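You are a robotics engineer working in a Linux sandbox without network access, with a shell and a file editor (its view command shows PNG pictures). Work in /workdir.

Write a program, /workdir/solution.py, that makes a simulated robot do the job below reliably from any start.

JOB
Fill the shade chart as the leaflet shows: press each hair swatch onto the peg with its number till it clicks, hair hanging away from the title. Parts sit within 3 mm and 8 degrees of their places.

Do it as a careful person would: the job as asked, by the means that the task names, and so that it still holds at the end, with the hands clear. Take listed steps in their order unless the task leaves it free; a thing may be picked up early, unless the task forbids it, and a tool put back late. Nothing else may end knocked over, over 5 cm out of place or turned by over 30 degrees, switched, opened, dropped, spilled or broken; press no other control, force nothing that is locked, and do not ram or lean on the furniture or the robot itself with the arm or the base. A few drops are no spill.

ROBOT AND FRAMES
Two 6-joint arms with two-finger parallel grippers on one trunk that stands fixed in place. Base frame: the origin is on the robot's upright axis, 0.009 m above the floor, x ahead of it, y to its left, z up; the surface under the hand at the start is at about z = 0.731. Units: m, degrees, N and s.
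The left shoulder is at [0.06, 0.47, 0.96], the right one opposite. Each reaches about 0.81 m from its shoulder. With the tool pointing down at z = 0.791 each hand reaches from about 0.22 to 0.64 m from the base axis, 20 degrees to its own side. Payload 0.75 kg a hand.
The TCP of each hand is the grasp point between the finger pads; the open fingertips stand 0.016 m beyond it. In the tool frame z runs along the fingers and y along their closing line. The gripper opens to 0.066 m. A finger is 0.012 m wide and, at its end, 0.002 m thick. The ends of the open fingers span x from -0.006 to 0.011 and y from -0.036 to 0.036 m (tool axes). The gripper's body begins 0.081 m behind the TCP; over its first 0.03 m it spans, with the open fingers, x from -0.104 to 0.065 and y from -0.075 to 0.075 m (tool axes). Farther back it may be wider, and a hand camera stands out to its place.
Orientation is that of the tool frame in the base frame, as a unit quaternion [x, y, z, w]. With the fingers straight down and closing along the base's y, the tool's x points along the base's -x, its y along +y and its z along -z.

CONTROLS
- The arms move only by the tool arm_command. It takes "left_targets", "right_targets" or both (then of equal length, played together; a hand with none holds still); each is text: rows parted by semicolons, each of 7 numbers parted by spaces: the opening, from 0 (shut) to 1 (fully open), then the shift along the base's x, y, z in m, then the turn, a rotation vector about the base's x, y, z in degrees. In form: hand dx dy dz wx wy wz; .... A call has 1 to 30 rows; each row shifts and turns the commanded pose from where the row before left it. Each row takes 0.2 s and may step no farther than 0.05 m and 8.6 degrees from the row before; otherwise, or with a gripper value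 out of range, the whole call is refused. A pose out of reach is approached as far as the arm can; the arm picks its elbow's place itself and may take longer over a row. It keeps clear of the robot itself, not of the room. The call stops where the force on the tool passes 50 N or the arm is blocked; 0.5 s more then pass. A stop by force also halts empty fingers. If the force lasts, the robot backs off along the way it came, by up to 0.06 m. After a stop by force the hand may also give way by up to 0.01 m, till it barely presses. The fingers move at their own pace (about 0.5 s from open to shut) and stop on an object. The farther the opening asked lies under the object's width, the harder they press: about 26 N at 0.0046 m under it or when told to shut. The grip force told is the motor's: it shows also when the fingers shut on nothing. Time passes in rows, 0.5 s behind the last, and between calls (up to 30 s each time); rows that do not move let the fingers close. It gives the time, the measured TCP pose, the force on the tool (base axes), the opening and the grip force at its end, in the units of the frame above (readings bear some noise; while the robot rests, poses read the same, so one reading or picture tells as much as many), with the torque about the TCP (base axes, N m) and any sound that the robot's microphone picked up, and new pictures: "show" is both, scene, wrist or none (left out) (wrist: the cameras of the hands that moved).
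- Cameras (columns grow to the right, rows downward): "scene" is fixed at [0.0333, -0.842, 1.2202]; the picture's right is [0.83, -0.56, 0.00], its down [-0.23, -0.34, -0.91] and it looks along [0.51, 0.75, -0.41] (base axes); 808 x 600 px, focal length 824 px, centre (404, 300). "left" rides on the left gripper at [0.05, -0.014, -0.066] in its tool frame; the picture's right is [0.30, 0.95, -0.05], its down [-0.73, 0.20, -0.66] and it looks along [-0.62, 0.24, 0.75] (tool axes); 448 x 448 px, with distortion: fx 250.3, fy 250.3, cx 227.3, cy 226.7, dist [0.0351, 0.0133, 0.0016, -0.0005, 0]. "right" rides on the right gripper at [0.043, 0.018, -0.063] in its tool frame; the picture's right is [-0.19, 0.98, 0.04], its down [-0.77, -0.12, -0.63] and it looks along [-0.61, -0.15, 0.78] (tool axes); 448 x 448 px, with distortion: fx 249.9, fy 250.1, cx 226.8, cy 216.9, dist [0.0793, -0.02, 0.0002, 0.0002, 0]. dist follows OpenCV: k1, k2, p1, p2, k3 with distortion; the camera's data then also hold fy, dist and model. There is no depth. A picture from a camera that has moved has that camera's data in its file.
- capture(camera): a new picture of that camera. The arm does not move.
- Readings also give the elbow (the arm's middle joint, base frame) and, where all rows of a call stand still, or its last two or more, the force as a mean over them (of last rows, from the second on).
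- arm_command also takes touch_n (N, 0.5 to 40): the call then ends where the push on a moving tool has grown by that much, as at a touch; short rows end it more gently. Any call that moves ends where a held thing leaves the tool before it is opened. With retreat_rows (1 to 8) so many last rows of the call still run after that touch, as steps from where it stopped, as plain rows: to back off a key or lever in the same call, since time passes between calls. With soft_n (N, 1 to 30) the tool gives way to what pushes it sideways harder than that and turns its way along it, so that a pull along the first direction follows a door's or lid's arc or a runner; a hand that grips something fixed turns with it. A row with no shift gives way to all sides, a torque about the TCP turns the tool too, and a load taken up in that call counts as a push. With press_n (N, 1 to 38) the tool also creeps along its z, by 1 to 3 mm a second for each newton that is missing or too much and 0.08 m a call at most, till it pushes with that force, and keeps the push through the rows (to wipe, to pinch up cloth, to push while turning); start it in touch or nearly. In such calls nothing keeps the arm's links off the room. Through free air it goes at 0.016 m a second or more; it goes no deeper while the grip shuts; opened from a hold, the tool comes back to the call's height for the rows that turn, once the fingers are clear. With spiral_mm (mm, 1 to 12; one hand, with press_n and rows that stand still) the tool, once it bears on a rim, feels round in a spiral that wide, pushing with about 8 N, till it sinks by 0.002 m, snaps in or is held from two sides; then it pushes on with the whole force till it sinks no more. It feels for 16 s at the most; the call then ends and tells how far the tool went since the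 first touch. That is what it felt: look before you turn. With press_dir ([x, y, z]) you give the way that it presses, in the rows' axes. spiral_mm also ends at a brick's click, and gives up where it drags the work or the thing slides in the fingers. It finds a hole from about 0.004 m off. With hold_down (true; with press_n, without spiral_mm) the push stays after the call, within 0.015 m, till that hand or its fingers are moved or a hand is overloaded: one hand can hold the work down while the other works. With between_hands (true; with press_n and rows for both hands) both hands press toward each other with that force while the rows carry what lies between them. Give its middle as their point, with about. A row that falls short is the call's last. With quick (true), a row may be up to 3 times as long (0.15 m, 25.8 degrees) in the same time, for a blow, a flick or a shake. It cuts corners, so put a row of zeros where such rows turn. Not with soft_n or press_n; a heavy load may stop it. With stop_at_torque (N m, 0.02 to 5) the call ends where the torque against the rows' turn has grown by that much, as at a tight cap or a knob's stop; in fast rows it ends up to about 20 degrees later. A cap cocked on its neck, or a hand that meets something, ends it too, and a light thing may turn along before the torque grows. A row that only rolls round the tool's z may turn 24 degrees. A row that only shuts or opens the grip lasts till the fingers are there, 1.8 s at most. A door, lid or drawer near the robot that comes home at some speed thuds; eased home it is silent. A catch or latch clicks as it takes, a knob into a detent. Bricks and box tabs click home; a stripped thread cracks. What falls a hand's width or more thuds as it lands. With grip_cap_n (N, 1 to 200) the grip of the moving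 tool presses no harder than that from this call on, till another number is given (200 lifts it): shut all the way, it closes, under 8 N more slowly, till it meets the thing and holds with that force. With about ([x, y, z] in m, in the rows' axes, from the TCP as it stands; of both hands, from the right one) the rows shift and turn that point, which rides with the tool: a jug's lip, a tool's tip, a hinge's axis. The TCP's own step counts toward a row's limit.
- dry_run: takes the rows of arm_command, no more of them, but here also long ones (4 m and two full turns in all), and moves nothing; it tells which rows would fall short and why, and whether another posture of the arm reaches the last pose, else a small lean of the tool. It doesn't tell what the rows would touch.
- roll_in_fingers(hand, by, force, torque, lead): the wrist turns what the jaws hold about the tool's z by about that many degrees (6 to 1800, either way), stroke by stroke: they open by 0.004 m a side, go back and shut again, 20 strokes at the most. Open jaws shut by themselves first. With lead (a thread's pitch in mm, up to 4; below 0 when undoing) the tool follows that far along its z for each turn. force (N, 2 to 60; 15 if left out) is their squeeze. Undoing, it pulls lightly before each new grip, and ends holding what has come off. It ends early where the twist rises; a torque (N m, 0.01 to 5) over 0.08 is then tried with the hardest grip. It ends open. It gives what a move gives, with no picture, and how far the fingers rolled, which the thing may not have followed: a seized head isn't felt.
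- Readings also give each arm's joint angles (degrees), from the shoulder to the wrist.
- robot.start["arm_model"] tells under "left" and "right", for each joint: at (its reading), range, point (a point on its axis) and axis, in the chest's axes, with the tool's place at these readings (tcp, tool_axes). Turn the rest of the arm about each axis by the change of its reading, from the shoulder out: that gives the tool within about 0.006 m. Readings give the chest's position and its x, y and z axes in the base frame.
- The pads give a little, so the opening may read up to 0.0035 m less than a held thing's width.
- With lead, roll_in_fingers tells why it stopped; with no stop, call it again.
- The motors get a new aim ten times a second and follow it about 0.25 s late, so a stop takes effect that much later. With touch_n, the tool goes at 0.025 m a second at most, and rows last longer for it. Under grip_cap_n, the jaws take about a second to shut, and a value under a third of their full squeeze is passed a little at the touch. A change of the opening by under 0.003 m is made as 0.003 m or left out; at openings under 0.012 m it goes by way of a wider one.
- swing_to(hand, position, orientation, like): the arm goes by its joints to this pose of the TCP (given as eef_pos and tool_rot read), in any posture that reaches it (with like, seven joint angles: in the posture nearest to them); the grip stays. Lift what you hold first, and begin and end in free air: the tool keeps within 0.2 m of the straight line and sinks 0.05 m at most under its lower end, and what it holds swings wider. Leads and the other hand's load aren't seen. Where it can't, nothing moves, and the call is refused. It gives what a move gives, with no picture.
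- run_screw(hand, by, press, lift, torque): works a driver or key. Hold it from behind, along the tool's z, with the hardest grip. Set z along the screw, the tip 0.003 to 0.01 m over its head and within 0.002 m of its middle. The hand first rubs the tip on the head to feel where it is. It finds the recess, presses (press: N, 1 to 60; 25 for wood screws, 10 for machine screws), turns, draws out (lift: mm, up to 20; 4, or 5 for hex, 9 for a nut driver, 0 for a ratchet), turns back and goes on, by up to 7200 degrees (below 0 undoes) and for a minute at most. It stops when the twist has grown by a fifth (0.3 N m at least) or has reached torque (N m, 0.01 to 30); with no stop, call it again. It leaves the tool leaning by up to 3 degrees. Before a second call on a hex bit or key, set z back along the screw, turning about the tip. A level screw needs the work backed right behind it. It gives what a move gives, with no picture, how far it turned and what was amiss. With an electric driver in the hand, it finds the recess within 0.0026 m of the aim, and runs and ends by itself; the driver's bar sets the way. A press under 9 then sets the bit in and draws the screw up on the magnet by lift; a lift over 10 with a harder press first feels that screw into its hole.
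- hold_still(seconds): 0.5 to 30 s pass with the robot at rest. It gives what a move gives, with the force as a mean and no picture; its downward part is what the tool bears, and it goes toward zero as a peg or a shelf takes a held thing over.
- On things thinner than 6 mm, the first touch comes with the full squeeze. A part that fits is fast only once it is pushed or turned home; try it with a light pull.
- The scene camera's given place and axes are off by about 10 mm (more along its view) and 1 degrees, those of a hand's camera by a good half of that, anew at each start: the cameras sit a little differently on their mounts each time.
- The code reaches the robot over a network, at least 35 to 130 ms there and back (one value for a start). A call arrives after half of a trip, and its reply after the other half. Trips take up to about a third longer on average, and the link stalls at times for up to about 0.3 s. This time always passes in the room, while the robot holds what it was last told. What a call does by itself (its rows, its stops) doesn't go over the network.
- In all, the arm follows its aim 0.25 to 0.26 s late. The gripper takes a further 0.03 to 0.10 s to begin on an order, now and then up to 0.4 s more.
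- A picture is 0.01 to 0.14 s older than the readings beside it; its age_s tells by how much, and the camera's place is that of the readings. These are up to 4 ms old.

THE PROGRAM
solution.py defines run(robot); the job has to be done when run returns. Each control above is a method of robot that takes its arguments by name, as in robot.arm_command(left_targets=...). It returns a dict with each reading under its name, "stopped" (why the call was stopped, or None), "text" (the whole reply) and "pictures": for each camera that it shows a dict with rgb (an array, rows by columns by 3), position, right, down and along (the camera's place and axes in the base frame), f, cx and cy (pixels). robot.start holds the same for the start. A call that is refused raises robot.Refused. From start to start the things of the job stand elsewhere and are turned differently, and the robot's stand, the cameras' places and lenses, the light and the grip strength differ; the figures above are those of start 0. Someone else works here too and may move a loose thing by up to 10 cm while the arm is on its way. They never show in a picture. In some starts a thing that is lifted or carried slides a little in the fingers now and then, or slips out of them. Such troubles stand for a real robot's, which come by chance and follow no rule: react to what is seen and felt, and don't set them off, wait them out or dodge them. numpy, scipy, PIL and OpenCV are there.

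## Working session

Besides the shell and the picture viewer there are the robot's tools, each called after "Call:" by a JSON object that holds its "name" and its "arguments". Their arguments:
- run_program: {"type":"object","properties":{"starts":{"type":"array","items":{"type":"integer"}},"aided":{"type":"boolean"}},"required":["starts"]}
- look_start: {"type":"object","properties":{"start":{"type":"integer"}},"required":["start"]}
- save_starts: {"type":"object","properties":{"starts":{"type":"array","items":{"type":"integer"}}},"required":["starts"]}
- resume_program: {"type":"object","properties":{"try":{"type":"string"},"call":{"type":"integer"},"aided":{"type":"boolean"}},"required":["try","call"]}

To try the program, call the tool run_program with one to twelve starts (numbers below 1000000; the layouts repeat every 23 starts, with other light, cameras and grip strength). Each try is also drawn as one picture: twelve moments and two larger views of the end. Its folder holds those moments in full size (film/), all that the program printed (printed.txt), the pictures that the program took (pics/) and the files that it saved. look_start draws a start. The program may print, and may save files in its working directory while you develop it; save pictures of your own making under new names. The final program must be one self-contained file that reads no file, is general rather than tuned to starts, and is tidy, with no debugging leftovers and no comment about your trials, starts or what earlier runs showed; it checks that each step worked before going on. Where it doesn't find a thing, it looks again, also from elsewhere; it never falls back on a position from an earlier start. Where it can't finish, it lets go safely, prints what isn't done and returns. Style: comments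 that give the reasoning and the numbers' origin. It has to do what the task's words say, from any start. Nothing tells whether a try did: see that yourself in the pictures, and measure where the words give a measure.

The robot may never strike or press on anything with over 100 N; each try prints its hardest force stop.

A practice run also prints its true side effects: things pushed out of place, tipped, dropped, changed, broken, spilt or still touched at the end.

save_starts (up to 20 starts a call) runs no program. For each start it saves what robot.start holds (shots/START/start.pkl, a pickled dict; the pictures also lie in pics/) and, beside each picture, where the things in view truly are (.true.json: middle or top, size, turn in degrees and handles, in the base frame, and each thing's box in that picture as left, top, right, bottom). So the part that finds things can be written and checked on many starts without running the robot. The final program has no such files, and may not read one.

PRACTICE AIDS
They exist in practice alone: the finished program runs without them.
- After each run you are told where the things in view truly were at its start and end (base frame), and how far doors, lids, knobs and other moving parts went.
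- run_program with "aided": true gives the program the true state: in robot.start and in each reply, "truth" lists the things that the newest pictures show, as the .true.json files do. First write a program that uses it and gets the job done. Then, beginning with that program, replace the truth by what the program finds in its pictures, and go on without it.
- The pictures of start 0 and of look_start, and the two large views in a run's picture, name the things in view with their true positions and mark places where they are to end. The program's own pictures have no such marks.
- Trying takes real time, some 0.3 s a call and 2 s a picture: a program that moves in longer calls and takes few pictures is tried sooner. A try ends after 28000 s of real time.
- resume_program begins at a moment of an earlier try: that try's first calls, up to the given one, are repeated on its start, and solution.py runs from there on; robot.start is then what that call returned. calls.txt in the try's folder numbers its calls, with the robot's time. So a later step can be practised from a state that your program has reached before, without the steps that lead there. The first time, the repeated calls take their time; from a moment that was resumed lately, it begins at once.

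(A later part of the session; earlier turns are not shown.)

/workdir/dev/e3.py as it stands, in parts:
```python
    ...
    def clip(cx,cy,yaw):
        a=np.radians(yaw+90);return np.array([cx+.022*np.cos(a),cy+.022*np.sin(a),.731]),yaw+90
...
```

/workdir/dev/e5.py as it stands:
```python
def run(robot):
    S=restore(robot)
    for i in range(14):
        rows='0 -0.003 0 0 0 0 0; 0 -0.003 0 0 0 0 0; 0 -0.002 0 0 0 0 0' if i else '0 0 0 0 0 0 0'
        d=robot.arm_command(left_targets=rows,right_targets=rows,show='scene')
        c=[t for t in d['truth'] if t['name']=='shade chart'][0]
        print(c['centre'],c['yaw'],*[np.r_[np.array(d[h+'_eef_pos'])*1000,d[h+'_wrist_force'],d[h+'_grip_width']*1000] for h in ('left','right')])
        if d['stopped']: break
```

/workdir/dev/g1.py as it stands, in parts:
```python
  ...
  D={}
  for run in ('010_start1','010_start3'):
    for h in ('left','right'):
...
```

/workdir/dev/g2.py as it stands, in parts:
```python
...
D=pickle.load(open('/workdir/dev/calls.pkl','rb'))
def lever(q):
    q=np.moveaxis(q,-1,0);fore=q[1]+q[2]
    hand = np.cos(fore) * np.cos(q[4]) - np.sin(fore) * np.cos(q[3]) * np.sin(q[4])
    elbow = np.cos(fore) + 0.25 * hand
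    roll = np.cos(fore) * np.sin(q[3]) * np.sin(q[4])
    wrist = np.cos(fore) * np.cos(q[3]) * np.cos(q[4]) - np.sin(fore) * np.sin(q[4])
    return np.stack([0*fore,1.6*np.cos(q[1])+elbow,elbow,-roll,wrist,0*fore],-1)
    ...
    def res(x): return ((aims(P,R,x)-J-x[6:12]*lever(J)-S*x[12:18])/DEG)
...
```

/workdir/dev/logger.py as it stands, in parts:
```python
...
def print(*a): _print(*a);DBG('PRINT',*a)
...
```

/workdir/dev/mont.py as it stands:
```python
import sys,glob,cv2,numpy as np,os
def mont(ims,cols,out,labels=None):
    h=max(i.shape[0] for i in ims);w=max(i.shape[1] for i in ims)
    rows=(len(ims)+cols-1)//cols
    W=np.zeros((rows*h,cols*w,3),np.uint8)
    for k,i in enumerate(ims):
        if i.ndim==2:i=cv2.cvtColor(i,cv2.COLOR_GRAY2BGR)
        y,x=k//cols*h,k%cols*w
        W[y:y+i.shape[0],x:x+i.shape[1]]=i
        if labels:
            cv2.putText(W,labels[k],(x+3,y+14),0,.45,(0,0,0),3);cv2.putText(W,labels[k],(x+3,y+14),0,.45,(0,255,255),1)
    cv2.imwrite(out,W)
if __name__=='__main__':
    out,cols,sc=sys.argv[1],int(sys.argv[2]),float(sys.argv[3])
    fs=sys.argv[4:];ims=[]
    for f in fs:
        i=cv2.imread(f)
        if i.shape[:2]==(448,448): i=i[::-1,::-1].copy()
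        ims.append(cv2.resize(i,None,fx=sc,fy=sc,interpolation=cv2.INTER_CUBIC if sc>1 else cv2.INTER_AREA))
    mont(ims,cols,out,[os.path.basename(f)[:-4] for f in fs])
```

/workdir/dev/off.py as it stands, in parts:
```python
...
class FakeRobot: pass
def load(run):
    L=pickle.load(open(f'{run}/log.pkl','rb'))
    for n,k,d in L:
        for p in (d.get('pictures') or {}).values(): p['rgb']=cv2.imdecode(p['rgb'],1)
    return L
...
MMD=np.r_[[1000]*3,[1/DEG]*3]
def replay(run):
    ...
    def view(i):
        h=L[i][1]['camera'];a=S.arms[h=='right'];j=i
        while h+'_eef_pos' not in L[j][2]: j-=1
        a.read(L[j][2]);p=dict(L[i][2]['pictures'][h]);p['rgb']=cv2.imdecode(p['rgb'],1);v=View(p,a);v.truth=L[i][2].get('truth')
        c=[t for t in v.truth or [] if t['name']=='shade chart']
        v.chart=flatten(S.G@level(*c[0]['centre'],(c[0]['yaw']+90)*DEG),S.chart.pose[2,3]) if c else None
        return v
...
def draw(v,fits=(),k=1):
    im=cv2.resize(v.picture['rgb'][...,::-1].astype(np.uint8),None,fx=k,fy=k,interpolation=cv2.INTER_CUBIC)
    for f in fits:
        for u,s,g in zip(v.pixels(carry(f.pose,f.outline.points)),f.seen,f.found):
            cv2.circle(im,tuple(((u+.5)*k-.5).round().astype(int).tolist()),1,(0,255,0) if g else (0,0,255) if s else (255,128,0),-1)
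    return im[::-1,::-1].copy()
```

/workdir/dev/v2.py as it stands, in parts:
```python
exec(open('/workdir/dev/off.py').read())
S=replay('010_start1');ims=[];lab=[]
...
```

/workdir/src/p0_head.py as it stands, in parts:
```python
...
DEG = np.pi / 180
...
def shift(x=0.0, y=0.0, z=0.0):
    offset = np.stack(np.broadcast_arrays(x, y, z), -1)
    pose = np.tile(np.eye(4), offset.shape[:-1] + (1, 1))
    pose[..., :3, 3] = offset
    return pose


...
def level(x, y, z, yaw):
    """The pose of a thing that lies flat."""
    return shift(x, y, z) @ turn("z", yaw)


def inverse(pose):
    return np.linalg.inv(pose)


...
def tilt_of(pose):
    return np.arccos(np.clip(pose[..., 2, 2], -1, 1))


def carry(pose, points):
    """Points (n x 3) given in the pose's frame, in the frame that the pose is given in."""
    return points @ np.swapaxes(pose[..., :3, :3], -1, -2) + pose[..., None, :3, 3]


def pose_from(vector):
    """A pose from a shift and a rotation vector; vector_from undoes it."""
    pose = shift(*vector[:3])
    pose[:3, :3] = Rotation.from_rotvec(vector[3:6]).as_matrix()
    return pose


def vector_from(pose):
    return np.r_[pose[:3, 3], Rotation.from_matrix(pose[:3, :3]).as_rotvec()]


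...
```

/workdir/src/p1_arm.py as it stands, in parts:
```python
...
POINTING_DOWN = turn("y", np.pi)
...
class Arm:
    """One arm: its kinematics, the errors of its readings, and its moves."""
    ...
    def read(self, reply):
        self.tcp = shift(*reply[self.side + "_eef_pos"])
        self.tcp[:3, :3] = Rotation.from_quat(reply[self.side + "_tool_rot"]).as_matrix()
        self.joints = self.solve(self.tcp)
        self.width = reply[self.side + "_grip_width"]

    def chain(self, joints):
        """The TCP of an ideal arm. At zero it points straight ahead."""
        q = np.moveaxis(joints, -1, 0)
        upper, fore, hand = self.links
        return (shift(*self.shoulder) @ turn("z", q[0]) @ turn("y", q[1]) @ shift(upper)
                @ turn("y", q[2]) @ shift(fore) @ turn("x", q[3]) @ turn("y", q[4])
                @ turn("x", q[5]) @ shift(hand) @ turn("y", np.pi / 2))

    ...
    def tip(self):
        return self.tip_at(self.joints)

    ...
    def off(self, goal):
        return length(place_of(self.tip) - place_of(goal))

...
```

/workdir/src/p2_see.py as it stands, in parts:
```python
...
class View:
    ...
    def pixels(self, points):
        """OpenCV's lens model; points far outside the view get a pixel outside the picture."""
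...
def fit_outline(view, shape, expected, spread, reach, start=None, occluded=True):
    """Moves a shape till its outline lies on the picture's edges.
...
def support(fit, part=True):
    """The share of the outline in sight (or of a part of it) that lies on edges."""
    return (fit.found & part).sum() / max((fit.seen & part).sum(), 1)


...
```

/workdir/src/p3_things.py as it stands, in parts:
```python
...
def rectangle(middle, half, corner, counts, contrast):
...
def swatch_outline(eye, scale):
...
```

```bash
cd /workdir && sed -i '$d' dev/g2.py && cat > dev/plot.py <<'E'
import cv2,numpy as np
def scatter(xs,ys,xr,yr,title='',size=(420,300),cols=None):
    im=np.full((size[1],size[0],3),255,np.uint8)
    fx=lambda x:int((x-xr[0])/(xr[1]-xr[0])*size[0]);fy=lambda y:int(size[1]-(y-yr[0])/(yr[1]-yr[0])*size[1])
    cv2.line(im,(fx(0),0),(fx(0),size[1]),(180,)*3);cv2.line(im,(0,fy(0)),(size[0],fy(0)),(180,)*3)
    for k,(x,y) in enumerate(zip(xs,ys)): cv2.circle(im,(fx(np.clip(x,*xr)),fy(np.clip(y,*yr))),2,cols[k] if cols is not None else (200,0,0),-1)
    cv2.putText(im,f'{title} x{xr} y{yr}',(4,14),0,.45,(0,0,0));cv2.rectangle(im,(0,0),(size[0]-1,size[1]-1),(0,0,0))
    return im
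E
cat > dev/g3.py <<'E'
exec(open('/workdir/dev/g2.py').read().split('RES={}')[0])
from plot import scatter
RES=pickle.load(open('/workdir/dev/res.pkl','rb'));ims=[]
for j in range(6):
    xs=[];ys=[];cs=[]
    for n,(x,lead,S,V,J,W) in enumerate(RES.values()):
        w=W[:,j];xs+=list(V[w,j]/DEG);ys+=list((lead-x[6:12]*lever(J))[w,j]/DEG);cs+=[[(255,0,0),(0,0,255)][s>0] for s in S[w,j].tolist()]
    ims.append(scatter(xs,ys,(-6,6),(-1.5,1.5),f'j{j}',cols=cs))
cv2.imwrite('v/m.png',np.vstack([np.hstack(ims[:3]),np.hstack(ims[3:])]))
E
python3 dev/g3.py
```

```text
(no output)
```

View /workdir/v/m.png

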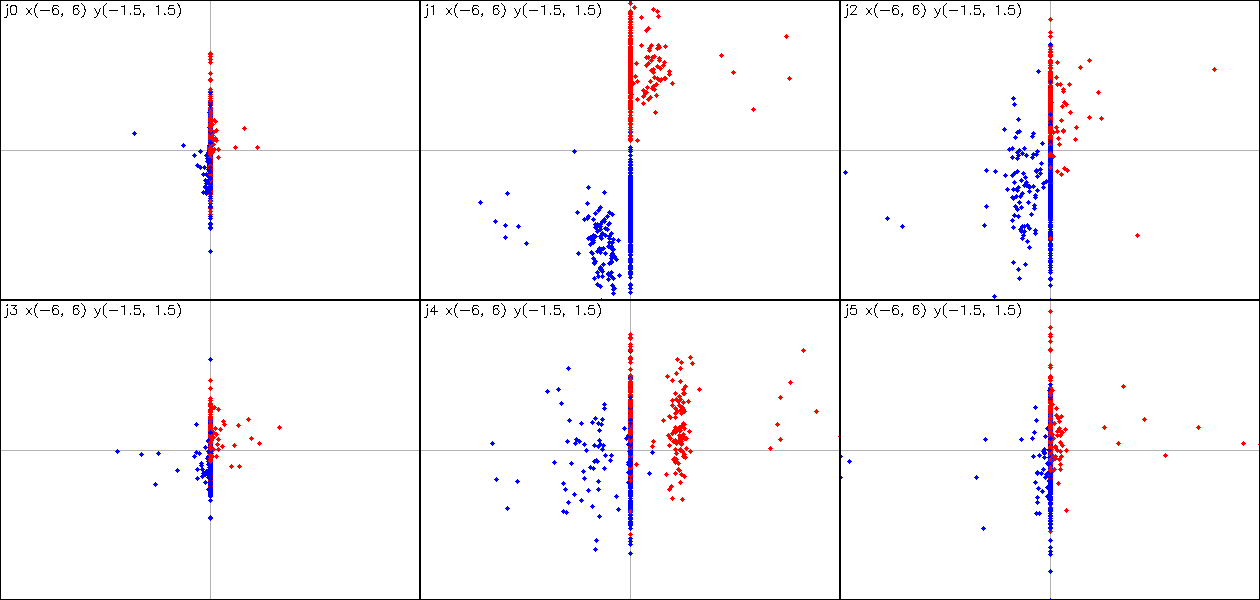

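```bash
cd /workdir && cat > dev/g4.py <<'E'
exec(open('/workdir/dev/g2.py').read().split('RES={}')[0])
from plot import scatter
RES=pickle.load(open('/workdir/dev/res.pkl','rb'));ims=[];T={}
for key,(ad,t0,C) in D.items():
    a=Arm.__new__(Arm);a.__dict__.update(ad);t=[]
    for c in C:
        p=a.chain(c['j']);Q=a.chain(c['j']+1e-5*np.eye(6))
        Jm=np.array([np.r_[q[:3,3]-p[:3,3],vector_from(q@inverse(p))[3:]] for q in Q])/1e-5
        t.append(-Jm@np.r_[c['F'],c['M']])
    T[key]=np.array(t)
    if key==('010_start1','left'):
        for c in C[30:40]: print(c['j']/DEG,c['q'])
for j in range(6):
    xs=[];ys=[];cs=[]
    for key,(x,lead,S,V,J,W) in RES.items():
        w=W[:,j];xs+=list(T[key][w,j]);ys+=list((lead-x[6:12]*lever(J))[w,j]/DEG);cs+=[[(255,0,0),(0,0,255)][s>0] for s in S[w,j].tolist()]
    r=[2,6,6,.5,.5,.3][j]
    ims.append(scatter(xs,ys,(-r,r),(-1.5,1.5),f'j{j}',cols=cs))
cv2.imwrite('v/m.png',np.vstack([np.hstack(ims[:3]),np.hstack(ims[3:])]))
pickle.dump(T,open('dev/tau.pkl','wb'))
E
python3 dev/g4.py
```

```text
[ -8.41 -37.93  77.23   0.81  49.84 -38.94] [ 8.4 40.9  0.  88.3 -0.7 50.  38.8]
[ -8.41 -40.93  76.41   0.8   54.18 -38.79] [ 8.4 37.9  0.  87.6 -0.8 54.2 38.7]
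[-34.65 -38.88  67.38   0.74  60.42 -37.53] [34.6 39.9  0.  78.7 -0.7 60.3 37.4]
[-34.64 -38.95  67.52   0.72  60.19 -37.51] [34.6 39.9  0.  78.7 -0.7 60.2 37.4]
[-34.65 -42.67  64.4    0.78  67.09 -37.69] [34.6 36.1  0.  75.7 -0.7 67.  37.5]
[ -8.68 -45.28  76.06   0.72  56.99 -39.08] [ 8.7 33.6  0.  87.1 -0.7 57.2 39. ]
[ -8.68 -45.28  76.06   0.72  56.99 -39.08] [ 8.7 33.6  0.  87.1 -0.7 57.2 39. ]
[ -8.73 -49.07  73.     0.75  64.24 -38.96] [ 8.7 29.8  0.  84.  -0.7 64.4 38.9]
[-12.89 -53.85  77.39  -1.7   75.38  -7.61] [12.9 25.   0.  88.5  1.7 75.4  7.6]
[ -6.06 -48.34  68.21   0.99  69.62 -17.3 ] [ 6.  30.6  0.  79.1 -0.9 69.9 17.2]
```

View /workdir/v/m.png

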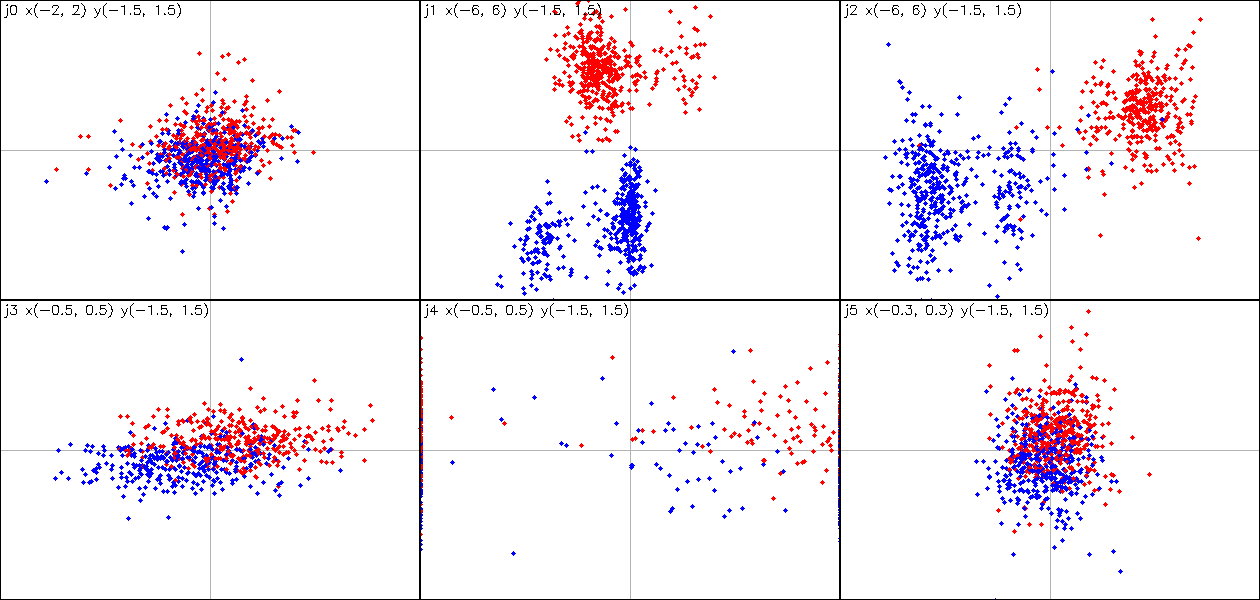

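```bash
cd /workdir && cat > dev/g5.py <<'E'
exec(open('/workdir/dev/g2.py').read().split('RES={}')[0])
from plot import scatter
RES=pickle.load(open('/workdir/dev/res.pkl','rb'));ims=[]
x,lead,S,V,J,W=RES['010_start1','left'];C=D['010_start1','left'][2]
r=(lead-x[6:12]*lever(J)-S*x[12:])/DEG
for j in range(6):
    w=W[:,j];ims.append(scatter(np.where(w)[0],r[w,j],(0,len(r)),(-1,1),f'j{j} vs call',cols=[[(255,0,0),(0,0,255)][s>0] for s in S[w,j].tolist()],size=(420,220)))
for j in range(6):
    w=W[:,j];ims.append(scatter(J[w,j]/DEG,r[w,j],(int(J[:,j].min()/DEG),int(J[:,j].max()/DEG)),(-1,1),f'j{j} vs q',cols=[[(255,0,0),(0,0,255)][s>0] for s in S[w,j].tolist()],size=(420,220)))
cv2.imwrite('v/m.png',np.vstack([np.hstack(ims[k:k+3]) for k in (0,3,6,9)]))
E
python3 dev/g5.py
```

```text
(no output)
```

View /workdir/v/m.png

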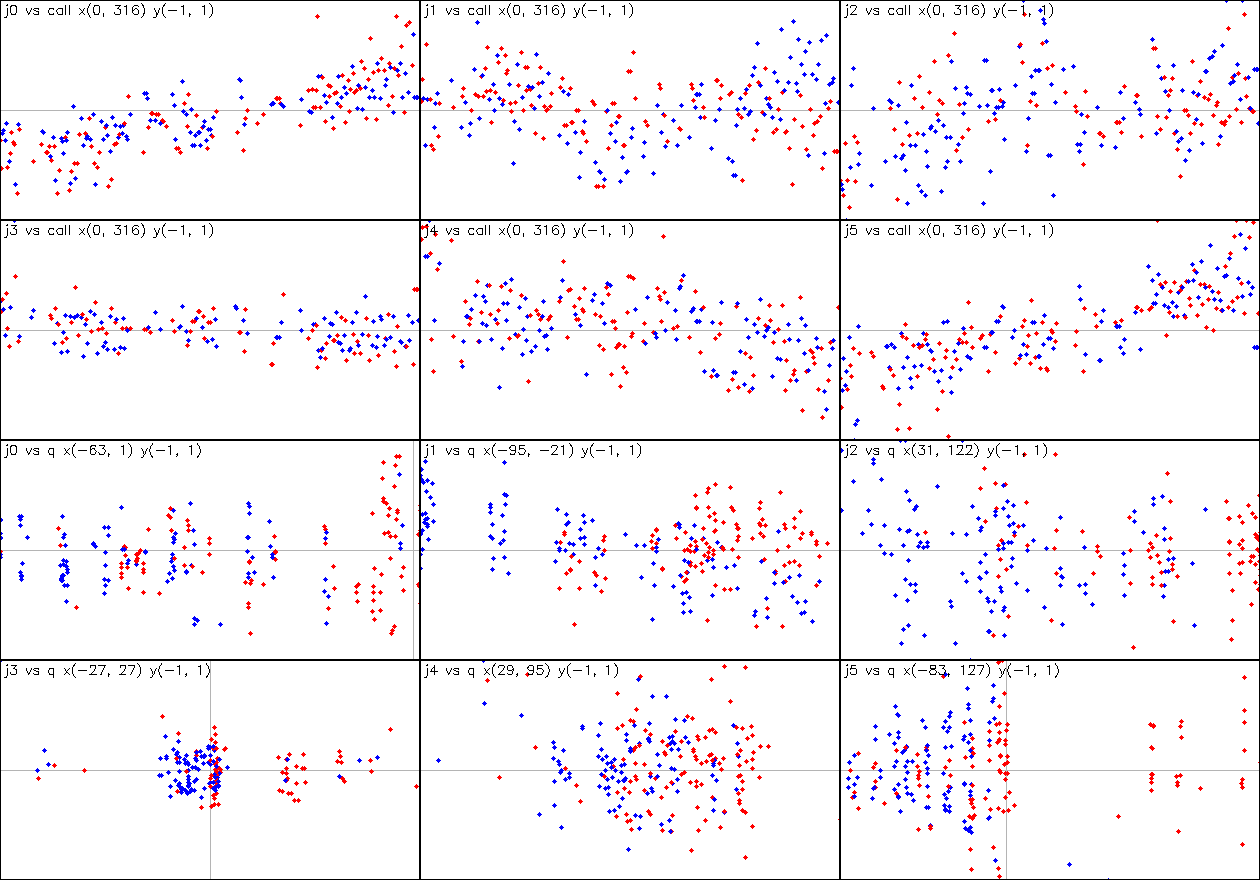

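```bash
cd /workdir && cat > dev/g6.py <<'E'
exec(open('/workdir/dev/g2.py').read().split('RES={}')[0])
from plot import scatter
RES=pickle.load(open('/workdir/dev/res.pkl','rb'));ims=[]
for j in range(6):
    xs=[];ys=[];cs=[]
    for key,(x,lead,S,V,J,W) in RES.items():
        C=D[key][2];l=(lead-x[6:12]*lever(J))/DEG
        for k in range(1,len(C)):
            dq=(J[k,j]-J[k-1,j])/DEG;da=l[k,j]-l[k-1,j]+dq
            if len(C[k]['P'])<=7 and S[k-1,j]!=0 and C[k]['z']>.768 and abs(da)>1e-3 and np.abs(C[k]['P'][-1]-C[k]['P'][0]).max()>0:
                xs.append(da*S[k-1,j]);ys.append(dq*S[k-1,j]);cs.append([(255,0,0),(0,0,255)][int(S[k-1,j]>0)])
    r=[1,4,2.5,1,2,1][j]
    ims.append(scatter(xs,ys,(-r,r),(-r,r),f'j{j}',cols=cs,size=(400,400)));cv2.line(ims[-1],(0,400),(400,0),(0,180,0))
cv2.imwrite('v/m.png',np.vstack([np.hstack(ims[k:k+3]) for k in (0,3)]))
# repeated poses
x,lead,S,V,J,W=RES['010_start1','left'];r=(lead-x[6:12]*lever(J)-S*x[12:])/DEG
for k in range(38,100): print(k,(J[k]/DEG).round(0),r[k])
E
python3 dev/g6.py | sort -k2 | awk 'NR<=62' | sort -t'[' -k2 | cut -c1-110
```

```text
56 [  1. -70. 103.  -4.  65. -28.] [-0.49 -0.    0.11  0.12  0.35 -0.33]
86 [  1. -71. 102.  -4.  66. -29.] [-0.31  0.01  0.69 -0.17 -0.38 -0.2 ]
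41 [  1. -71. 103.  -4.  66. -28.] [-0.33  0.37 -0.17 -0.12  0.05 -0.16]
71 [  1. -71. 103.  -4.  66. -28.] [-0.49 -0.11  0.44  0.14  0.13 -0.38]
52 [ -3. -94. 122.   0.  61.  -4.] [-0.73  0.1  -0.23 -0.17  0.4  -0.89]
82 [ -3. -94. 122.  -0.  62.  -3.] [-0.7   0.21  0.49  0.26 -0.47 -0.97]
97 [ -3. -94. 123.   0.  61.  -4.] [ 0.12  0.33 -0.18 -0.44  0.1   0.25]
67 [ -4. -94. 122.   0.  61.  -4.] [-0.08  0.23  0.16 -0.31 -0.08 -0.35]
60 [ -5. -82. 117.  10.  51. 118.] [-0.22  0.1   0.31 -0.09 -0.53 -0.16]
90 [ -5. -82. 118.  10.  51. 118.] [-0.22  0.13  0.05  0.01 -0.01 -0.08]
75 [ -5. -82. 118.  11.  50. 118.] [-0.39 -0.17  0.08 -0.12  0.21 -0.12]
45 [ -5. -82. 118.  11.  50. 118.] [-0.55 -0.08  0.25  0.01 -0.1  -0.68]
84 [ -6. -47.  67.   1.  70. -17.] [-0.63  0.04  0.44  0.2  -0.19 -0.56]
69 [ -6. -47.  68.   1.  69. -18.] [-0.34 -0.02 -0.15 -0.02  0.46 -0.19]
54 [ -6. -47.  68.   1.  69. -18.] [-0.56 -0.11  0.22  0.07 -0.08 -0.53]
39 [ -6. -48.  68.   1.  70. -17.] [-0.46 -0.    0.07  0.11  0.18 -0.14]
68 [-13. -53.  79.  -1.  74.  -9.] [-0.27  0.06 -0.16  0.17  0.36 -0.19]
53 [-13. -53.  79.  -1.  75.  -9.] [-0.67  0.17 -0.32  0.12  0.14 -0.44]
38 [-13. -54.  77.  -2.  75.  -8.] [-0.42 -0.12  0.01  0.13  0.1  -0.36]
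83 [-14. -53.  79.  -1.  74.  -8.] [-0.38  0.18 -0.25  0.13  0.13 -0.44]
70 [-21. -49.  70.   1.  68. -17.] [-0.04 -0.49  0.62  0.06 -0.04 -0.27]
40 [-21. -50.  71.   1.  68. -16.] [-0.25 -0.54 -0.23 -0.    0.23 -0.41]
85 [-22. -49.  71.   1.  68. -16.] [-0.07  0.21 -0.02  0.06  0.2  -0.34]
55 [-22. -49.  71.   1.  68. -17.] [ 0.03  0.23 -0.07 -0.1   0.15 -0.14]
44 [-25. -35.  45.   1.  80. -20.] [-0.63  0.12  0.04  0.05 -0.11 -0.53]
89 [-25. -35.  46.   1.  79. -21.] [-0.25  0.24 -0.31 -0.21  0.14 -0.12]
59 [-25. -35.  46.   1.  79. -21.] [-0.43  0.43 -0.69 -0.05  0.18 -0.13]
74 [-25. -35.  46.   1.  79. -21.] [-0.53  0.23 -0.09  0.   -0.05 -0.46]
58 [-25. -80. 115.  -3.  63. -18.] [-0.49  0.5  -0.21  0.13  0.05 -0.42]
73 [-25. -80. 115.  -3.  63. -18.] [-0.53  0.41 -0.04 -0.21 -0.06 -0.72]
43 [-25. -80. 116.  -3.  63. -17.] [-0.76  0.8  -0.81  0.06  0.44 -0.9 ]
88 [-25. -80. 116.  -3.  63. -18.] [-0.3   0.5  -0.37  0.09  0.18 -0.27]
42 [-33. -70. 101.   0.  57. -28.] [-0.64  0.14 -0.42  0.19  0.32 -0.56]
57 [-33. -70. 101.   1.  58. -29.] [-0.63  0.16 -0.32  0.39  0.09 -0.75]
72 [-33. -70. 101.   1.  58. -29.] [-0.68  0.07 -0.2   0.25 -0.04 -0.73]
87 [-34. -69. 101.   1.  57. -29.] [-0.15 -0.21  0.2   0.07 -0.15  0.09]
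76 [-37. -44.  63.  -4.  81. -30.] [-0.11  0.52 -0.74  0.06  0.31 -0.37]
91 [-37. -44.  63.  -4.  81. -30.] [-0.15  0.39 -0.47 -0.16  0.1  -0.35]
61 [-37. -44.  63.  -4.  81. -31.] [-0.08  0.56 -0.74  0.11  0.39 -0.33]
46 [-37. -44.  63.  -4.  81. -31.] [-0.26  0.3  -0.44 -0.21  0.16 -0.03]
77 [-37. -66.  98.  12.  59.  86.] [-0.42  0.11  0.06  0.01 -0.22 -0.56]
47 [-37. -66.  99.  12.  58.  85.] [-0.29  0.31 -0.31 -0.11  0.06 -0.06]
92 [-37. -66.  99.  12.  58.  86.] [-0.21  0.25 -0.25  0.02  0.12 -0.11]
62 [-37. -66.  99.  12.  58.  86.] [-0.45  0.05  0.02  0.14 -0.17 -0.14]
94 [-44. -46.  66.   0.  65.  -0.] [-0.12  0.03  0.06 -0.16 -0.06 -0.03]
79 [-44. -46.  67.   0.  65.  -0.] [-0.16  0.39 -0.52 -0.12  0.29 -0.25]
49 [-45. -46.  66.   0.  65.  -1.] [-0.25  0.38 -0.55  0.13  0.26  0.05]
64 [-45. -46.  67.   0.  65.  -0.] [-0.21  0.5  -0.78  0.05  0.42 -0.09]
93 [-47. -62.  92.  -6.  69. -39.] [-0.14 -0.26 -0.03  0.1   0.26  0.01]
63 [-47. -63.  93.  -5.  69. -39.] [-0.32  0.08 -0.22 -0.24  0.24 -0.03]
78 [-47. -63.  93.  -5.  69. -40.] [-0.27 -0.01 -0.14 -0.15  0.01  0.07]
48 [-47. -63.  93.  -5.  69. -40.] [-0.39  0.13 -0.41 -0.02  0.3  -0.34]
65 [-54. -43.  61.  10.  75.  73.] [-0.26  0.33 -0.38  0.09  0.08 -0.04]
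50 [-54. -43.  61.  10.  75.  73.] [-0.27  0.17 -0.12 -0.08  0.04 -0.08]
80 [-54. -43.  61.  10.  76.  73.] [-0.14  0.18 -0.25 -0.03 -0.09 -0.18]
95 [-54. -43.  62.  10.  75.  73.] [-0.24 -0.01  0.2   0.01 -0.05 -0.12]
81 [-60. -40.  55.  -2.  79. -55.] [-0.23  0.38 -0.46 -0.18  0.12  0.07]
66 [-60. -40.  55.  -3.  79. -54.] [-0.24  0.36 -0.51 -0.12  0.24 -0.13]
96 [-60. -40.  55.  -3.  79. -54.] [-0.27  0.01  0.15 -0.   -0.18 -0.24]
51 [-60. -40.  56.  -2.  78. -54.] [-0.21  0.56 -0.85 -0.19  0.4  -0.25]
99 [-63. -28.  49.   1.  68. -66.] [ 0.01  0.15  0.42 -0.19  0.01  0.02]
98 [-63. -30.  48.   1.  72. -67.] [-0.04  0.03  0.14  0.01  0.12 -0.26]
```

View /workdir/v/m.png

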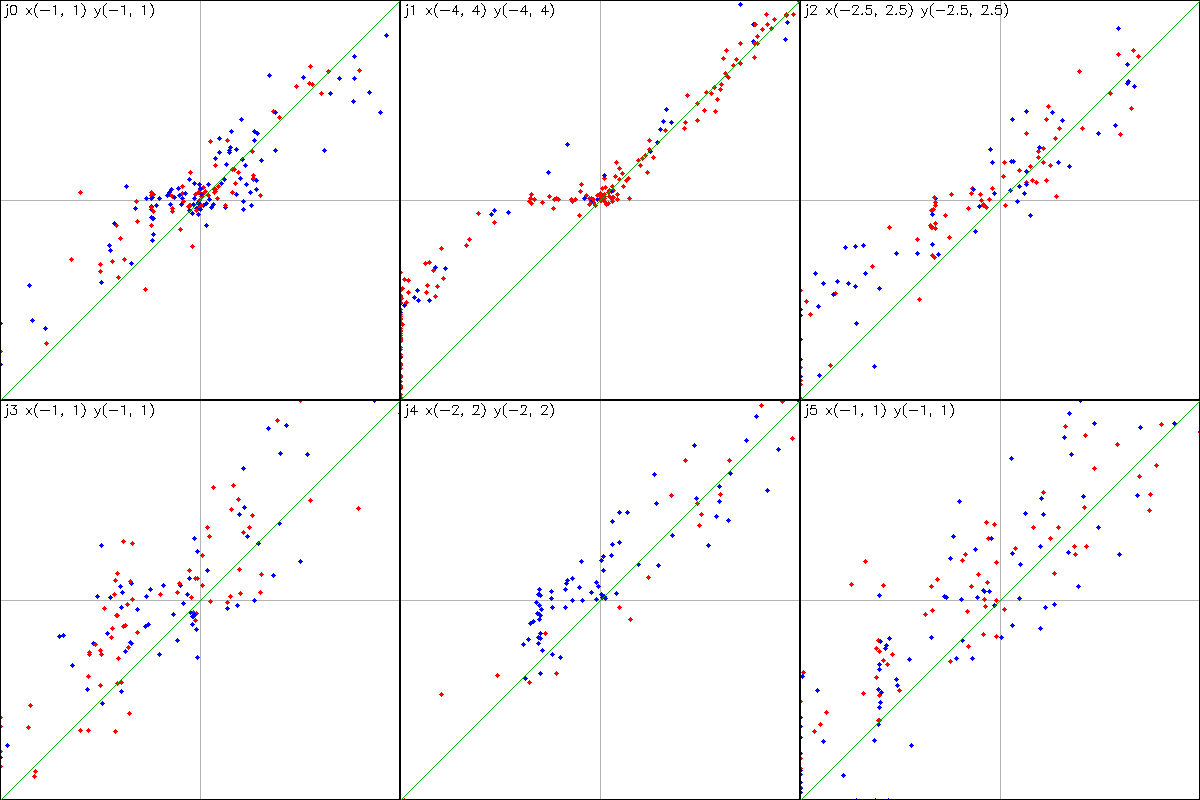

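```bash
cd /workdir && cat dev/v2.py; cat > dev/h1.py <<'E'
exec(open('/workdir/dev/off.py').read())
H=[]
for run in ('010_start1','010_start3'):
    S=replay(run);L=S.log
    for i in S.caps:
        h=L[i][1]['camera'];j=i
        while h+'_grip_width' not in L[j][2]: j-=1
        if L[j][2][h+'_grip_width']<.03: H.append((run,i))
    print(run,[i for r,i in H if r==run],S.chart.scale)
v=S.view(H[-1][1]);print([t for t in v.truth if t['centre'][2]>.765])
E
python3 dev/h1.py
```

```text
exec(open('/workdir/dev/off.py').read())
S=replay('010_start1');ims=[];lab=[]
for i in (88,353,391,336):
    v=S.view(i);o=chart_outline(S.chart.scale)
    f=fit_outline(v,lambda e:o,v.chart,[.02]*3+[3*DEG]*3,12);print(i,support(f),f.found.sum(),vector_from(inverse(v.chart)@f.pose)*MMD)
    ims.append(draw(v,[f],2));lab.append(str(i))
mont(ims,2,'/workdir/v/m.png',lab)
010_start1 [88, 336, 353, 391, 447, 510, 536, 560, 576, 595, 611, 627, 650, 782] 1.0670634109042916
010_start3 [64, 78, 122, 148, 180, 429, 469, 507, 564, 582, 608, 621, 638, 654, 723, 793, 809, 835] 0.9283842700813552
[{'name': 'hair swatch', 'centre': [0.341, -0.108, 0.792], 'size': [0.029, 0.061, 0.016], 'yaw': -100.0, 'tilt': 1, 'foot_top_z': [0.784, 0.801]}, {'name': 'chart leaflet', 'centre': [0.809, -0.11, 0.862], 'size': [0.395, 0.181, 0.25], 'yaw': -99.0, 'tilt': 0, 'foot_top_z': [0.737, 0.987]}]
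```

```bash
cd /workdir && cat > dev/h2.py <<'E'
exec(open('/workdir/dev/off.py').read())
H={'010_start1':[88, 336, 353, 391, 447, 510, 536, 560, 576, 595, 611, 627, 650, 782],'010_start3':[64, 78, 122, 148, 180, 429, 469, 507, 564, 582, 608, 621, 638, 654, 723, 793, 809, 835]}
ims=[];lab=[];rng=np.random.default_rng(0)
for run,I in H.items():
    S=replay(run);s=S.chart.scale
    for i in I:
        v=S.view(i);T=[t for t in v.truth if t['name']=='hair swatch'];t=max(T,key=lambda t:t['centre'][2])
        P=S.G@level(*t['centre'][:2],t['foot_top_z'][1]-.0175*s,(t['yaw']+90)*DEG)@shift(.024*s)
        sp=[0.003, 0.0005, 0.003, 1 * DEG, 5 * DEG, 1 * DEG]
        f=fit_outline(v,lambda e:swatch_outline(e,s),P,sp,10)
        hair=f.outline.points[:,0]<-.011*s
        G=[]
        for k in range(6):
            g=fit_outline(v,lambda e:swatch_outline(e,s),P@pose_from(rng.normal(size=6)*sp*.5),sp,10);G.append(vector_from(inverse(f.pose)@g.pose)*MMD)
        print(i,t['tilt'],'fit tilt %.1f'%(tilt_of(f.pose)/DEG),'%.2f %.2f'%(support(f,~hair),support(f,hair)),(vector_from(inverse(P)@f.pose)*MMD).round(1),np.abs(G).max(0).round(1),(vector_from(inverse(v.tip@POINTING_DOWN)@f.pose)*MMD).round(1))
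        c=v.pixels(carry(f.pose,np.array([[-.012,0,.005]])))[0];im=draw(v,[f],2);x,y=(896-2*c).astype(int);im=cv2.copyMakeBorder(im,200,200,200,200,0)
        ims.append(im[y+200-170:y+200+230,x+200-150:x+200+150]);lab.append(str(i))
mont(ims[:10]+ims[14:19],5,'/workdir/v/m.png',lab[:10]+lab[14:19])
E
python3 dev/h2.py
```

```text
88 4 fit tilt 2.3 0.54 0.89 [ 0.7  0.4 -0.2  0.1 -2.3 -0.7] [6.4 0.3 1.5 1.1 9.  1.3] [ 1.4 -0.  -4.6  0.4 -2.  -0.2]
336 4 fit tilt 3.8 0.88 0.86 [ 0.3  0.5  1.1 -1.8 -3.4  0.1] [2.3 0.6 5.2 1.2 0.1 0.9] [  2.1   0.   -5.7  -0.1 -10.5   0.3]
353 1 fit tilt 0.6 0.48 0.91 [0.  0.7 1.4 0.2 0.5 0. ] [0.4 0.1 0.5 0.7 0.6 0.2] [-0.3 -0.1 -4.1  0.5  0.3  0.6]
391 2 fit tilt 1.5 0.63 0.90 [ 0.   0.4  0.4  1.2 -0.9 -0.5] [1.3 0.1 0.7 0.5 0.2 0.1] [-3.  -0.3 -4.5 -0.3 19.9 -0.1]
447 1 fit tilt 0.2 0.96 0.64 [-1.1  0.5  1.2 -0.2 -0.  -0.1] [3.5 0.3 1.3 1.3 1.9 0.9] [-0.   0.1 -4.6 -0.   3.4 -0.7]
510 3 fit tilt 2.9 0.88 0.81 [-1.2  0.2 -0.6 -2.6  1.3 -0.1] [0.2 0.2 0.2 0.6 0.4 0.1] [ 0.7 -0.1 -4.8 -0.4 -6.3  0.2]
536 2 fit tilt 1.4 0.58 0.91 [ 0.7  0.3  0.5 -0.3  1.3 -0.5] [1.7 0.3 3.  2.1 6.5 2. ] [ 1.2 -0.  -3.6  0.7  1.3  1.2]
560 3 fit tilt 1.9 0.61 0.96 [ 0.8  0.   1.1 -0.1 -1.9  0.3] [1.6 0.3 0.4 1.4 6.4 0.5] [ 1.3 -0.2 -1.1 -0.  -1.8 -0.1]
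576 1 fit tilt 2.1 0.67 0.95 [ 0.4  0.9  0.7  1.8  1.  -0.6] [0.  0.1 0.1 0.7 0.1 0.1] [  -1.5    0.    -5.6   -0.2   -0.3 -179.2]
595 2 fit tilt 3.6 0.78 0.87 [ 0.2 -0.   2.3  0.7 -3.5 -1. ] [0.  0.1 0.1 0.5 0.1 0.1] [-0.1 -0.1 -2.5  1.  -3.2 -0.3]
611 1 fit tilt 0.4 0.65 0.93 [ 0.   0.7  0.9 -0.1  0.4 -0.8] [0.  0.1 0.3 0.3 0.5 0.2] [  5.3   0.1  -5.7   1.3 -24.8  -1.8]
627 2 fit tilt 1.7 0.83 0.87 [ 0.5  1.2 -0.7  0.1  1.6 -0.9] [2.7 1.  1.7 0.4 2.4 1.5] [ -3.5   0.4  -4.   39.8  -1.6 175.3]
650 4 fit tilt 3.2 0.85 0.96 [-0.6 -0.2 -0.2 -2.5  2.  -0.3] [0.  0.1 0.  0.2 0.  0.1] [-1.2  0.3 -1.9  0.6 10.4  1.1]
782 3 fit tilt 1.4 0.87 0.89 [ 1.1  0.2  0.8 -0.8 -1.2 -0.4] [1.4 1.2 4.9 1.9 5.8 1.4] [   0.9   -0.    -5.4    2.8   -2.8 -179.9]
64 1 fit tilt 1.4 0.68 0.84 [-0.2 -2.1  1.1  0.6  1.2  0.3] [ 2.5  2.5 10.8  1.2 11.2  1.5] [-0.6  0.1 -2.8 -0.3  0.  -1.1]
78 0 fit tilt 1.1 0.80 0.86 [-2.8 -1.2  0.6 -1.  -0.5  0.5] [0.9 0.8 6.3 0.3 6.  0.3] [   1.1   -0.6   -4.8   -1.1    0.9 -179. ]
122 1 fit tilt 1.0 0.82 0.89 [ 0.8 -1.3  1.6  0.3  0.9  0.1] [6.1 1.1 2.6 2.4 5.7 1.1] [-0.3  0.1 -5.5  0.4  1.5  0.5]
148 1 fit tilt 0.9 0.54 0.89 [-0.6  0.2  0.7  0.8  0.5  0.2] [1.  0.1 1.1 1.2 1.  0.1] [ 1.5  0.  -3.3  0.9  0.6  0.9]
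180 2 fit tilt 1.1 0.75 0.90 [ 2.  -0.6 -0.4 -0.4  1.1  0.9] [4.7 0.3 0.8 0.4 3.9 1.2] [   4.8   -0.2   -2.    38.4   -2.1 -175.8]
429 2 fit tilt 1.1 0.61 0.85 [ 0.2 -0.2  0.4 -1.1  0.  -0.1] [1.2 0.1 0.4 2.6 0.6 0.1] [-6.4 -0.2 -4.4 -2.6 25.8  1. ]
469 1 fit tilt 0.7 1.00 0.70 [ 0.8 -0.9  1.7  0.1 -0.7  0.6] [3.9 0.6 5.3 1.4 3.1 1.5] [-2.3  0.2 -5.9  0.4  4.8  0.5]
507 2 fit tilt 2.2 0.83 0.82 [ 2.  -0.4  1.  -1.  -1.9  0.9] [4.3 0.6 2.5 1.7 5.  1.1] [-0.4  0.2 -4.7  0.6 -0.4  2. ]
564 1 fit tilt 2.1 0.96 0.71 [ 2.1 -0.7  1.4  0.7 -1.9  0.6] [4.7 0.2 0.6 0.6 2.2 1.2] [-1.3  0.3 -6.3  1.3 -0.9 -2.2]
582 1 fit tilt 0.6 0.67 0.91 [-0.6 -0.8  0.1  0.4 -0.4  0.5] [1.1 0.4 0.7 0.4 8.1 0.8] [-1.  -0.  -4.2  0.5 19.9  1.1]
608 1 fit tilt 0.9 0.67 0.86 [-0.  -0.6  1.4 -0.9  0.1 -0.4] [0.  0.1 0.2 0.4 0.3 0.2] [ 2.  -0.3 -8.4 -0.8 -0.7 89.8]
621 0 fit tilt 2.7 0.66 0.93 [-0.3 -1.  -0.1 -0.8  2.6  1.1] [0.7 0.2 0.9 0.6 0.4 0.1] [ 0.6 -0.  -5.5 -0.6  2.4  0.7]
638 1 fit tilt 1.3 0.69 0.89 [ 0.4 -1.1  1.9 -1.1 -0.7  0.3] [4.7 1.3 1.3 0.4 1.7 0.3] [ 0.5 -0.2 -8.   0.4 -0.9 90.3]
654 2 fit tilt 2.0 0.90 0.82 [ 0.6 -0.9  1.1 -1.4 -1.5  1.4] [5.3 0.7 3.2 2.  8.3 0.9] [-1.2  0.2 -4.3  0.7  9.1  0.3]
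723 1 fit tilt 1.1 0.69 0.85 [ 0.2 -0.6 -0.1  0.3  1.1  0.9] [0.7 0.2 0.6 0.3 0.2 0.1] [-2.4  0.1 -4.4  0.  11.1 -0.4]
793 4 fit tilt 5.1 0.69 0.87 [ 0.2 -1.1 -3.1  0.6  5.   0.5] [4.3 1.1 1.4 0.8 2.7 0.3] [-0.6 -0.2 -4.5 -1.6  1.8 -0.8]
809 1 fit tilt 0.7 0.90 0.97 [ 1.8 -1.1  0.8  0.2 -0.7  0.3] [0.1 0.2 0.2 0.5 0.4 0.2] [ 1.1  0.  -2.7 -0.4 -5.9  0.6]
835 1 fit tilt 0.8 0.86 0.95 [ 1.9 -1.   0.7  0.5 -0.7  0.9] [5.9 0.5 0.4 1.5 7.4 1.3] [ 0.1  0.  -4.6 -0.1 -0.4 -0.6]
```

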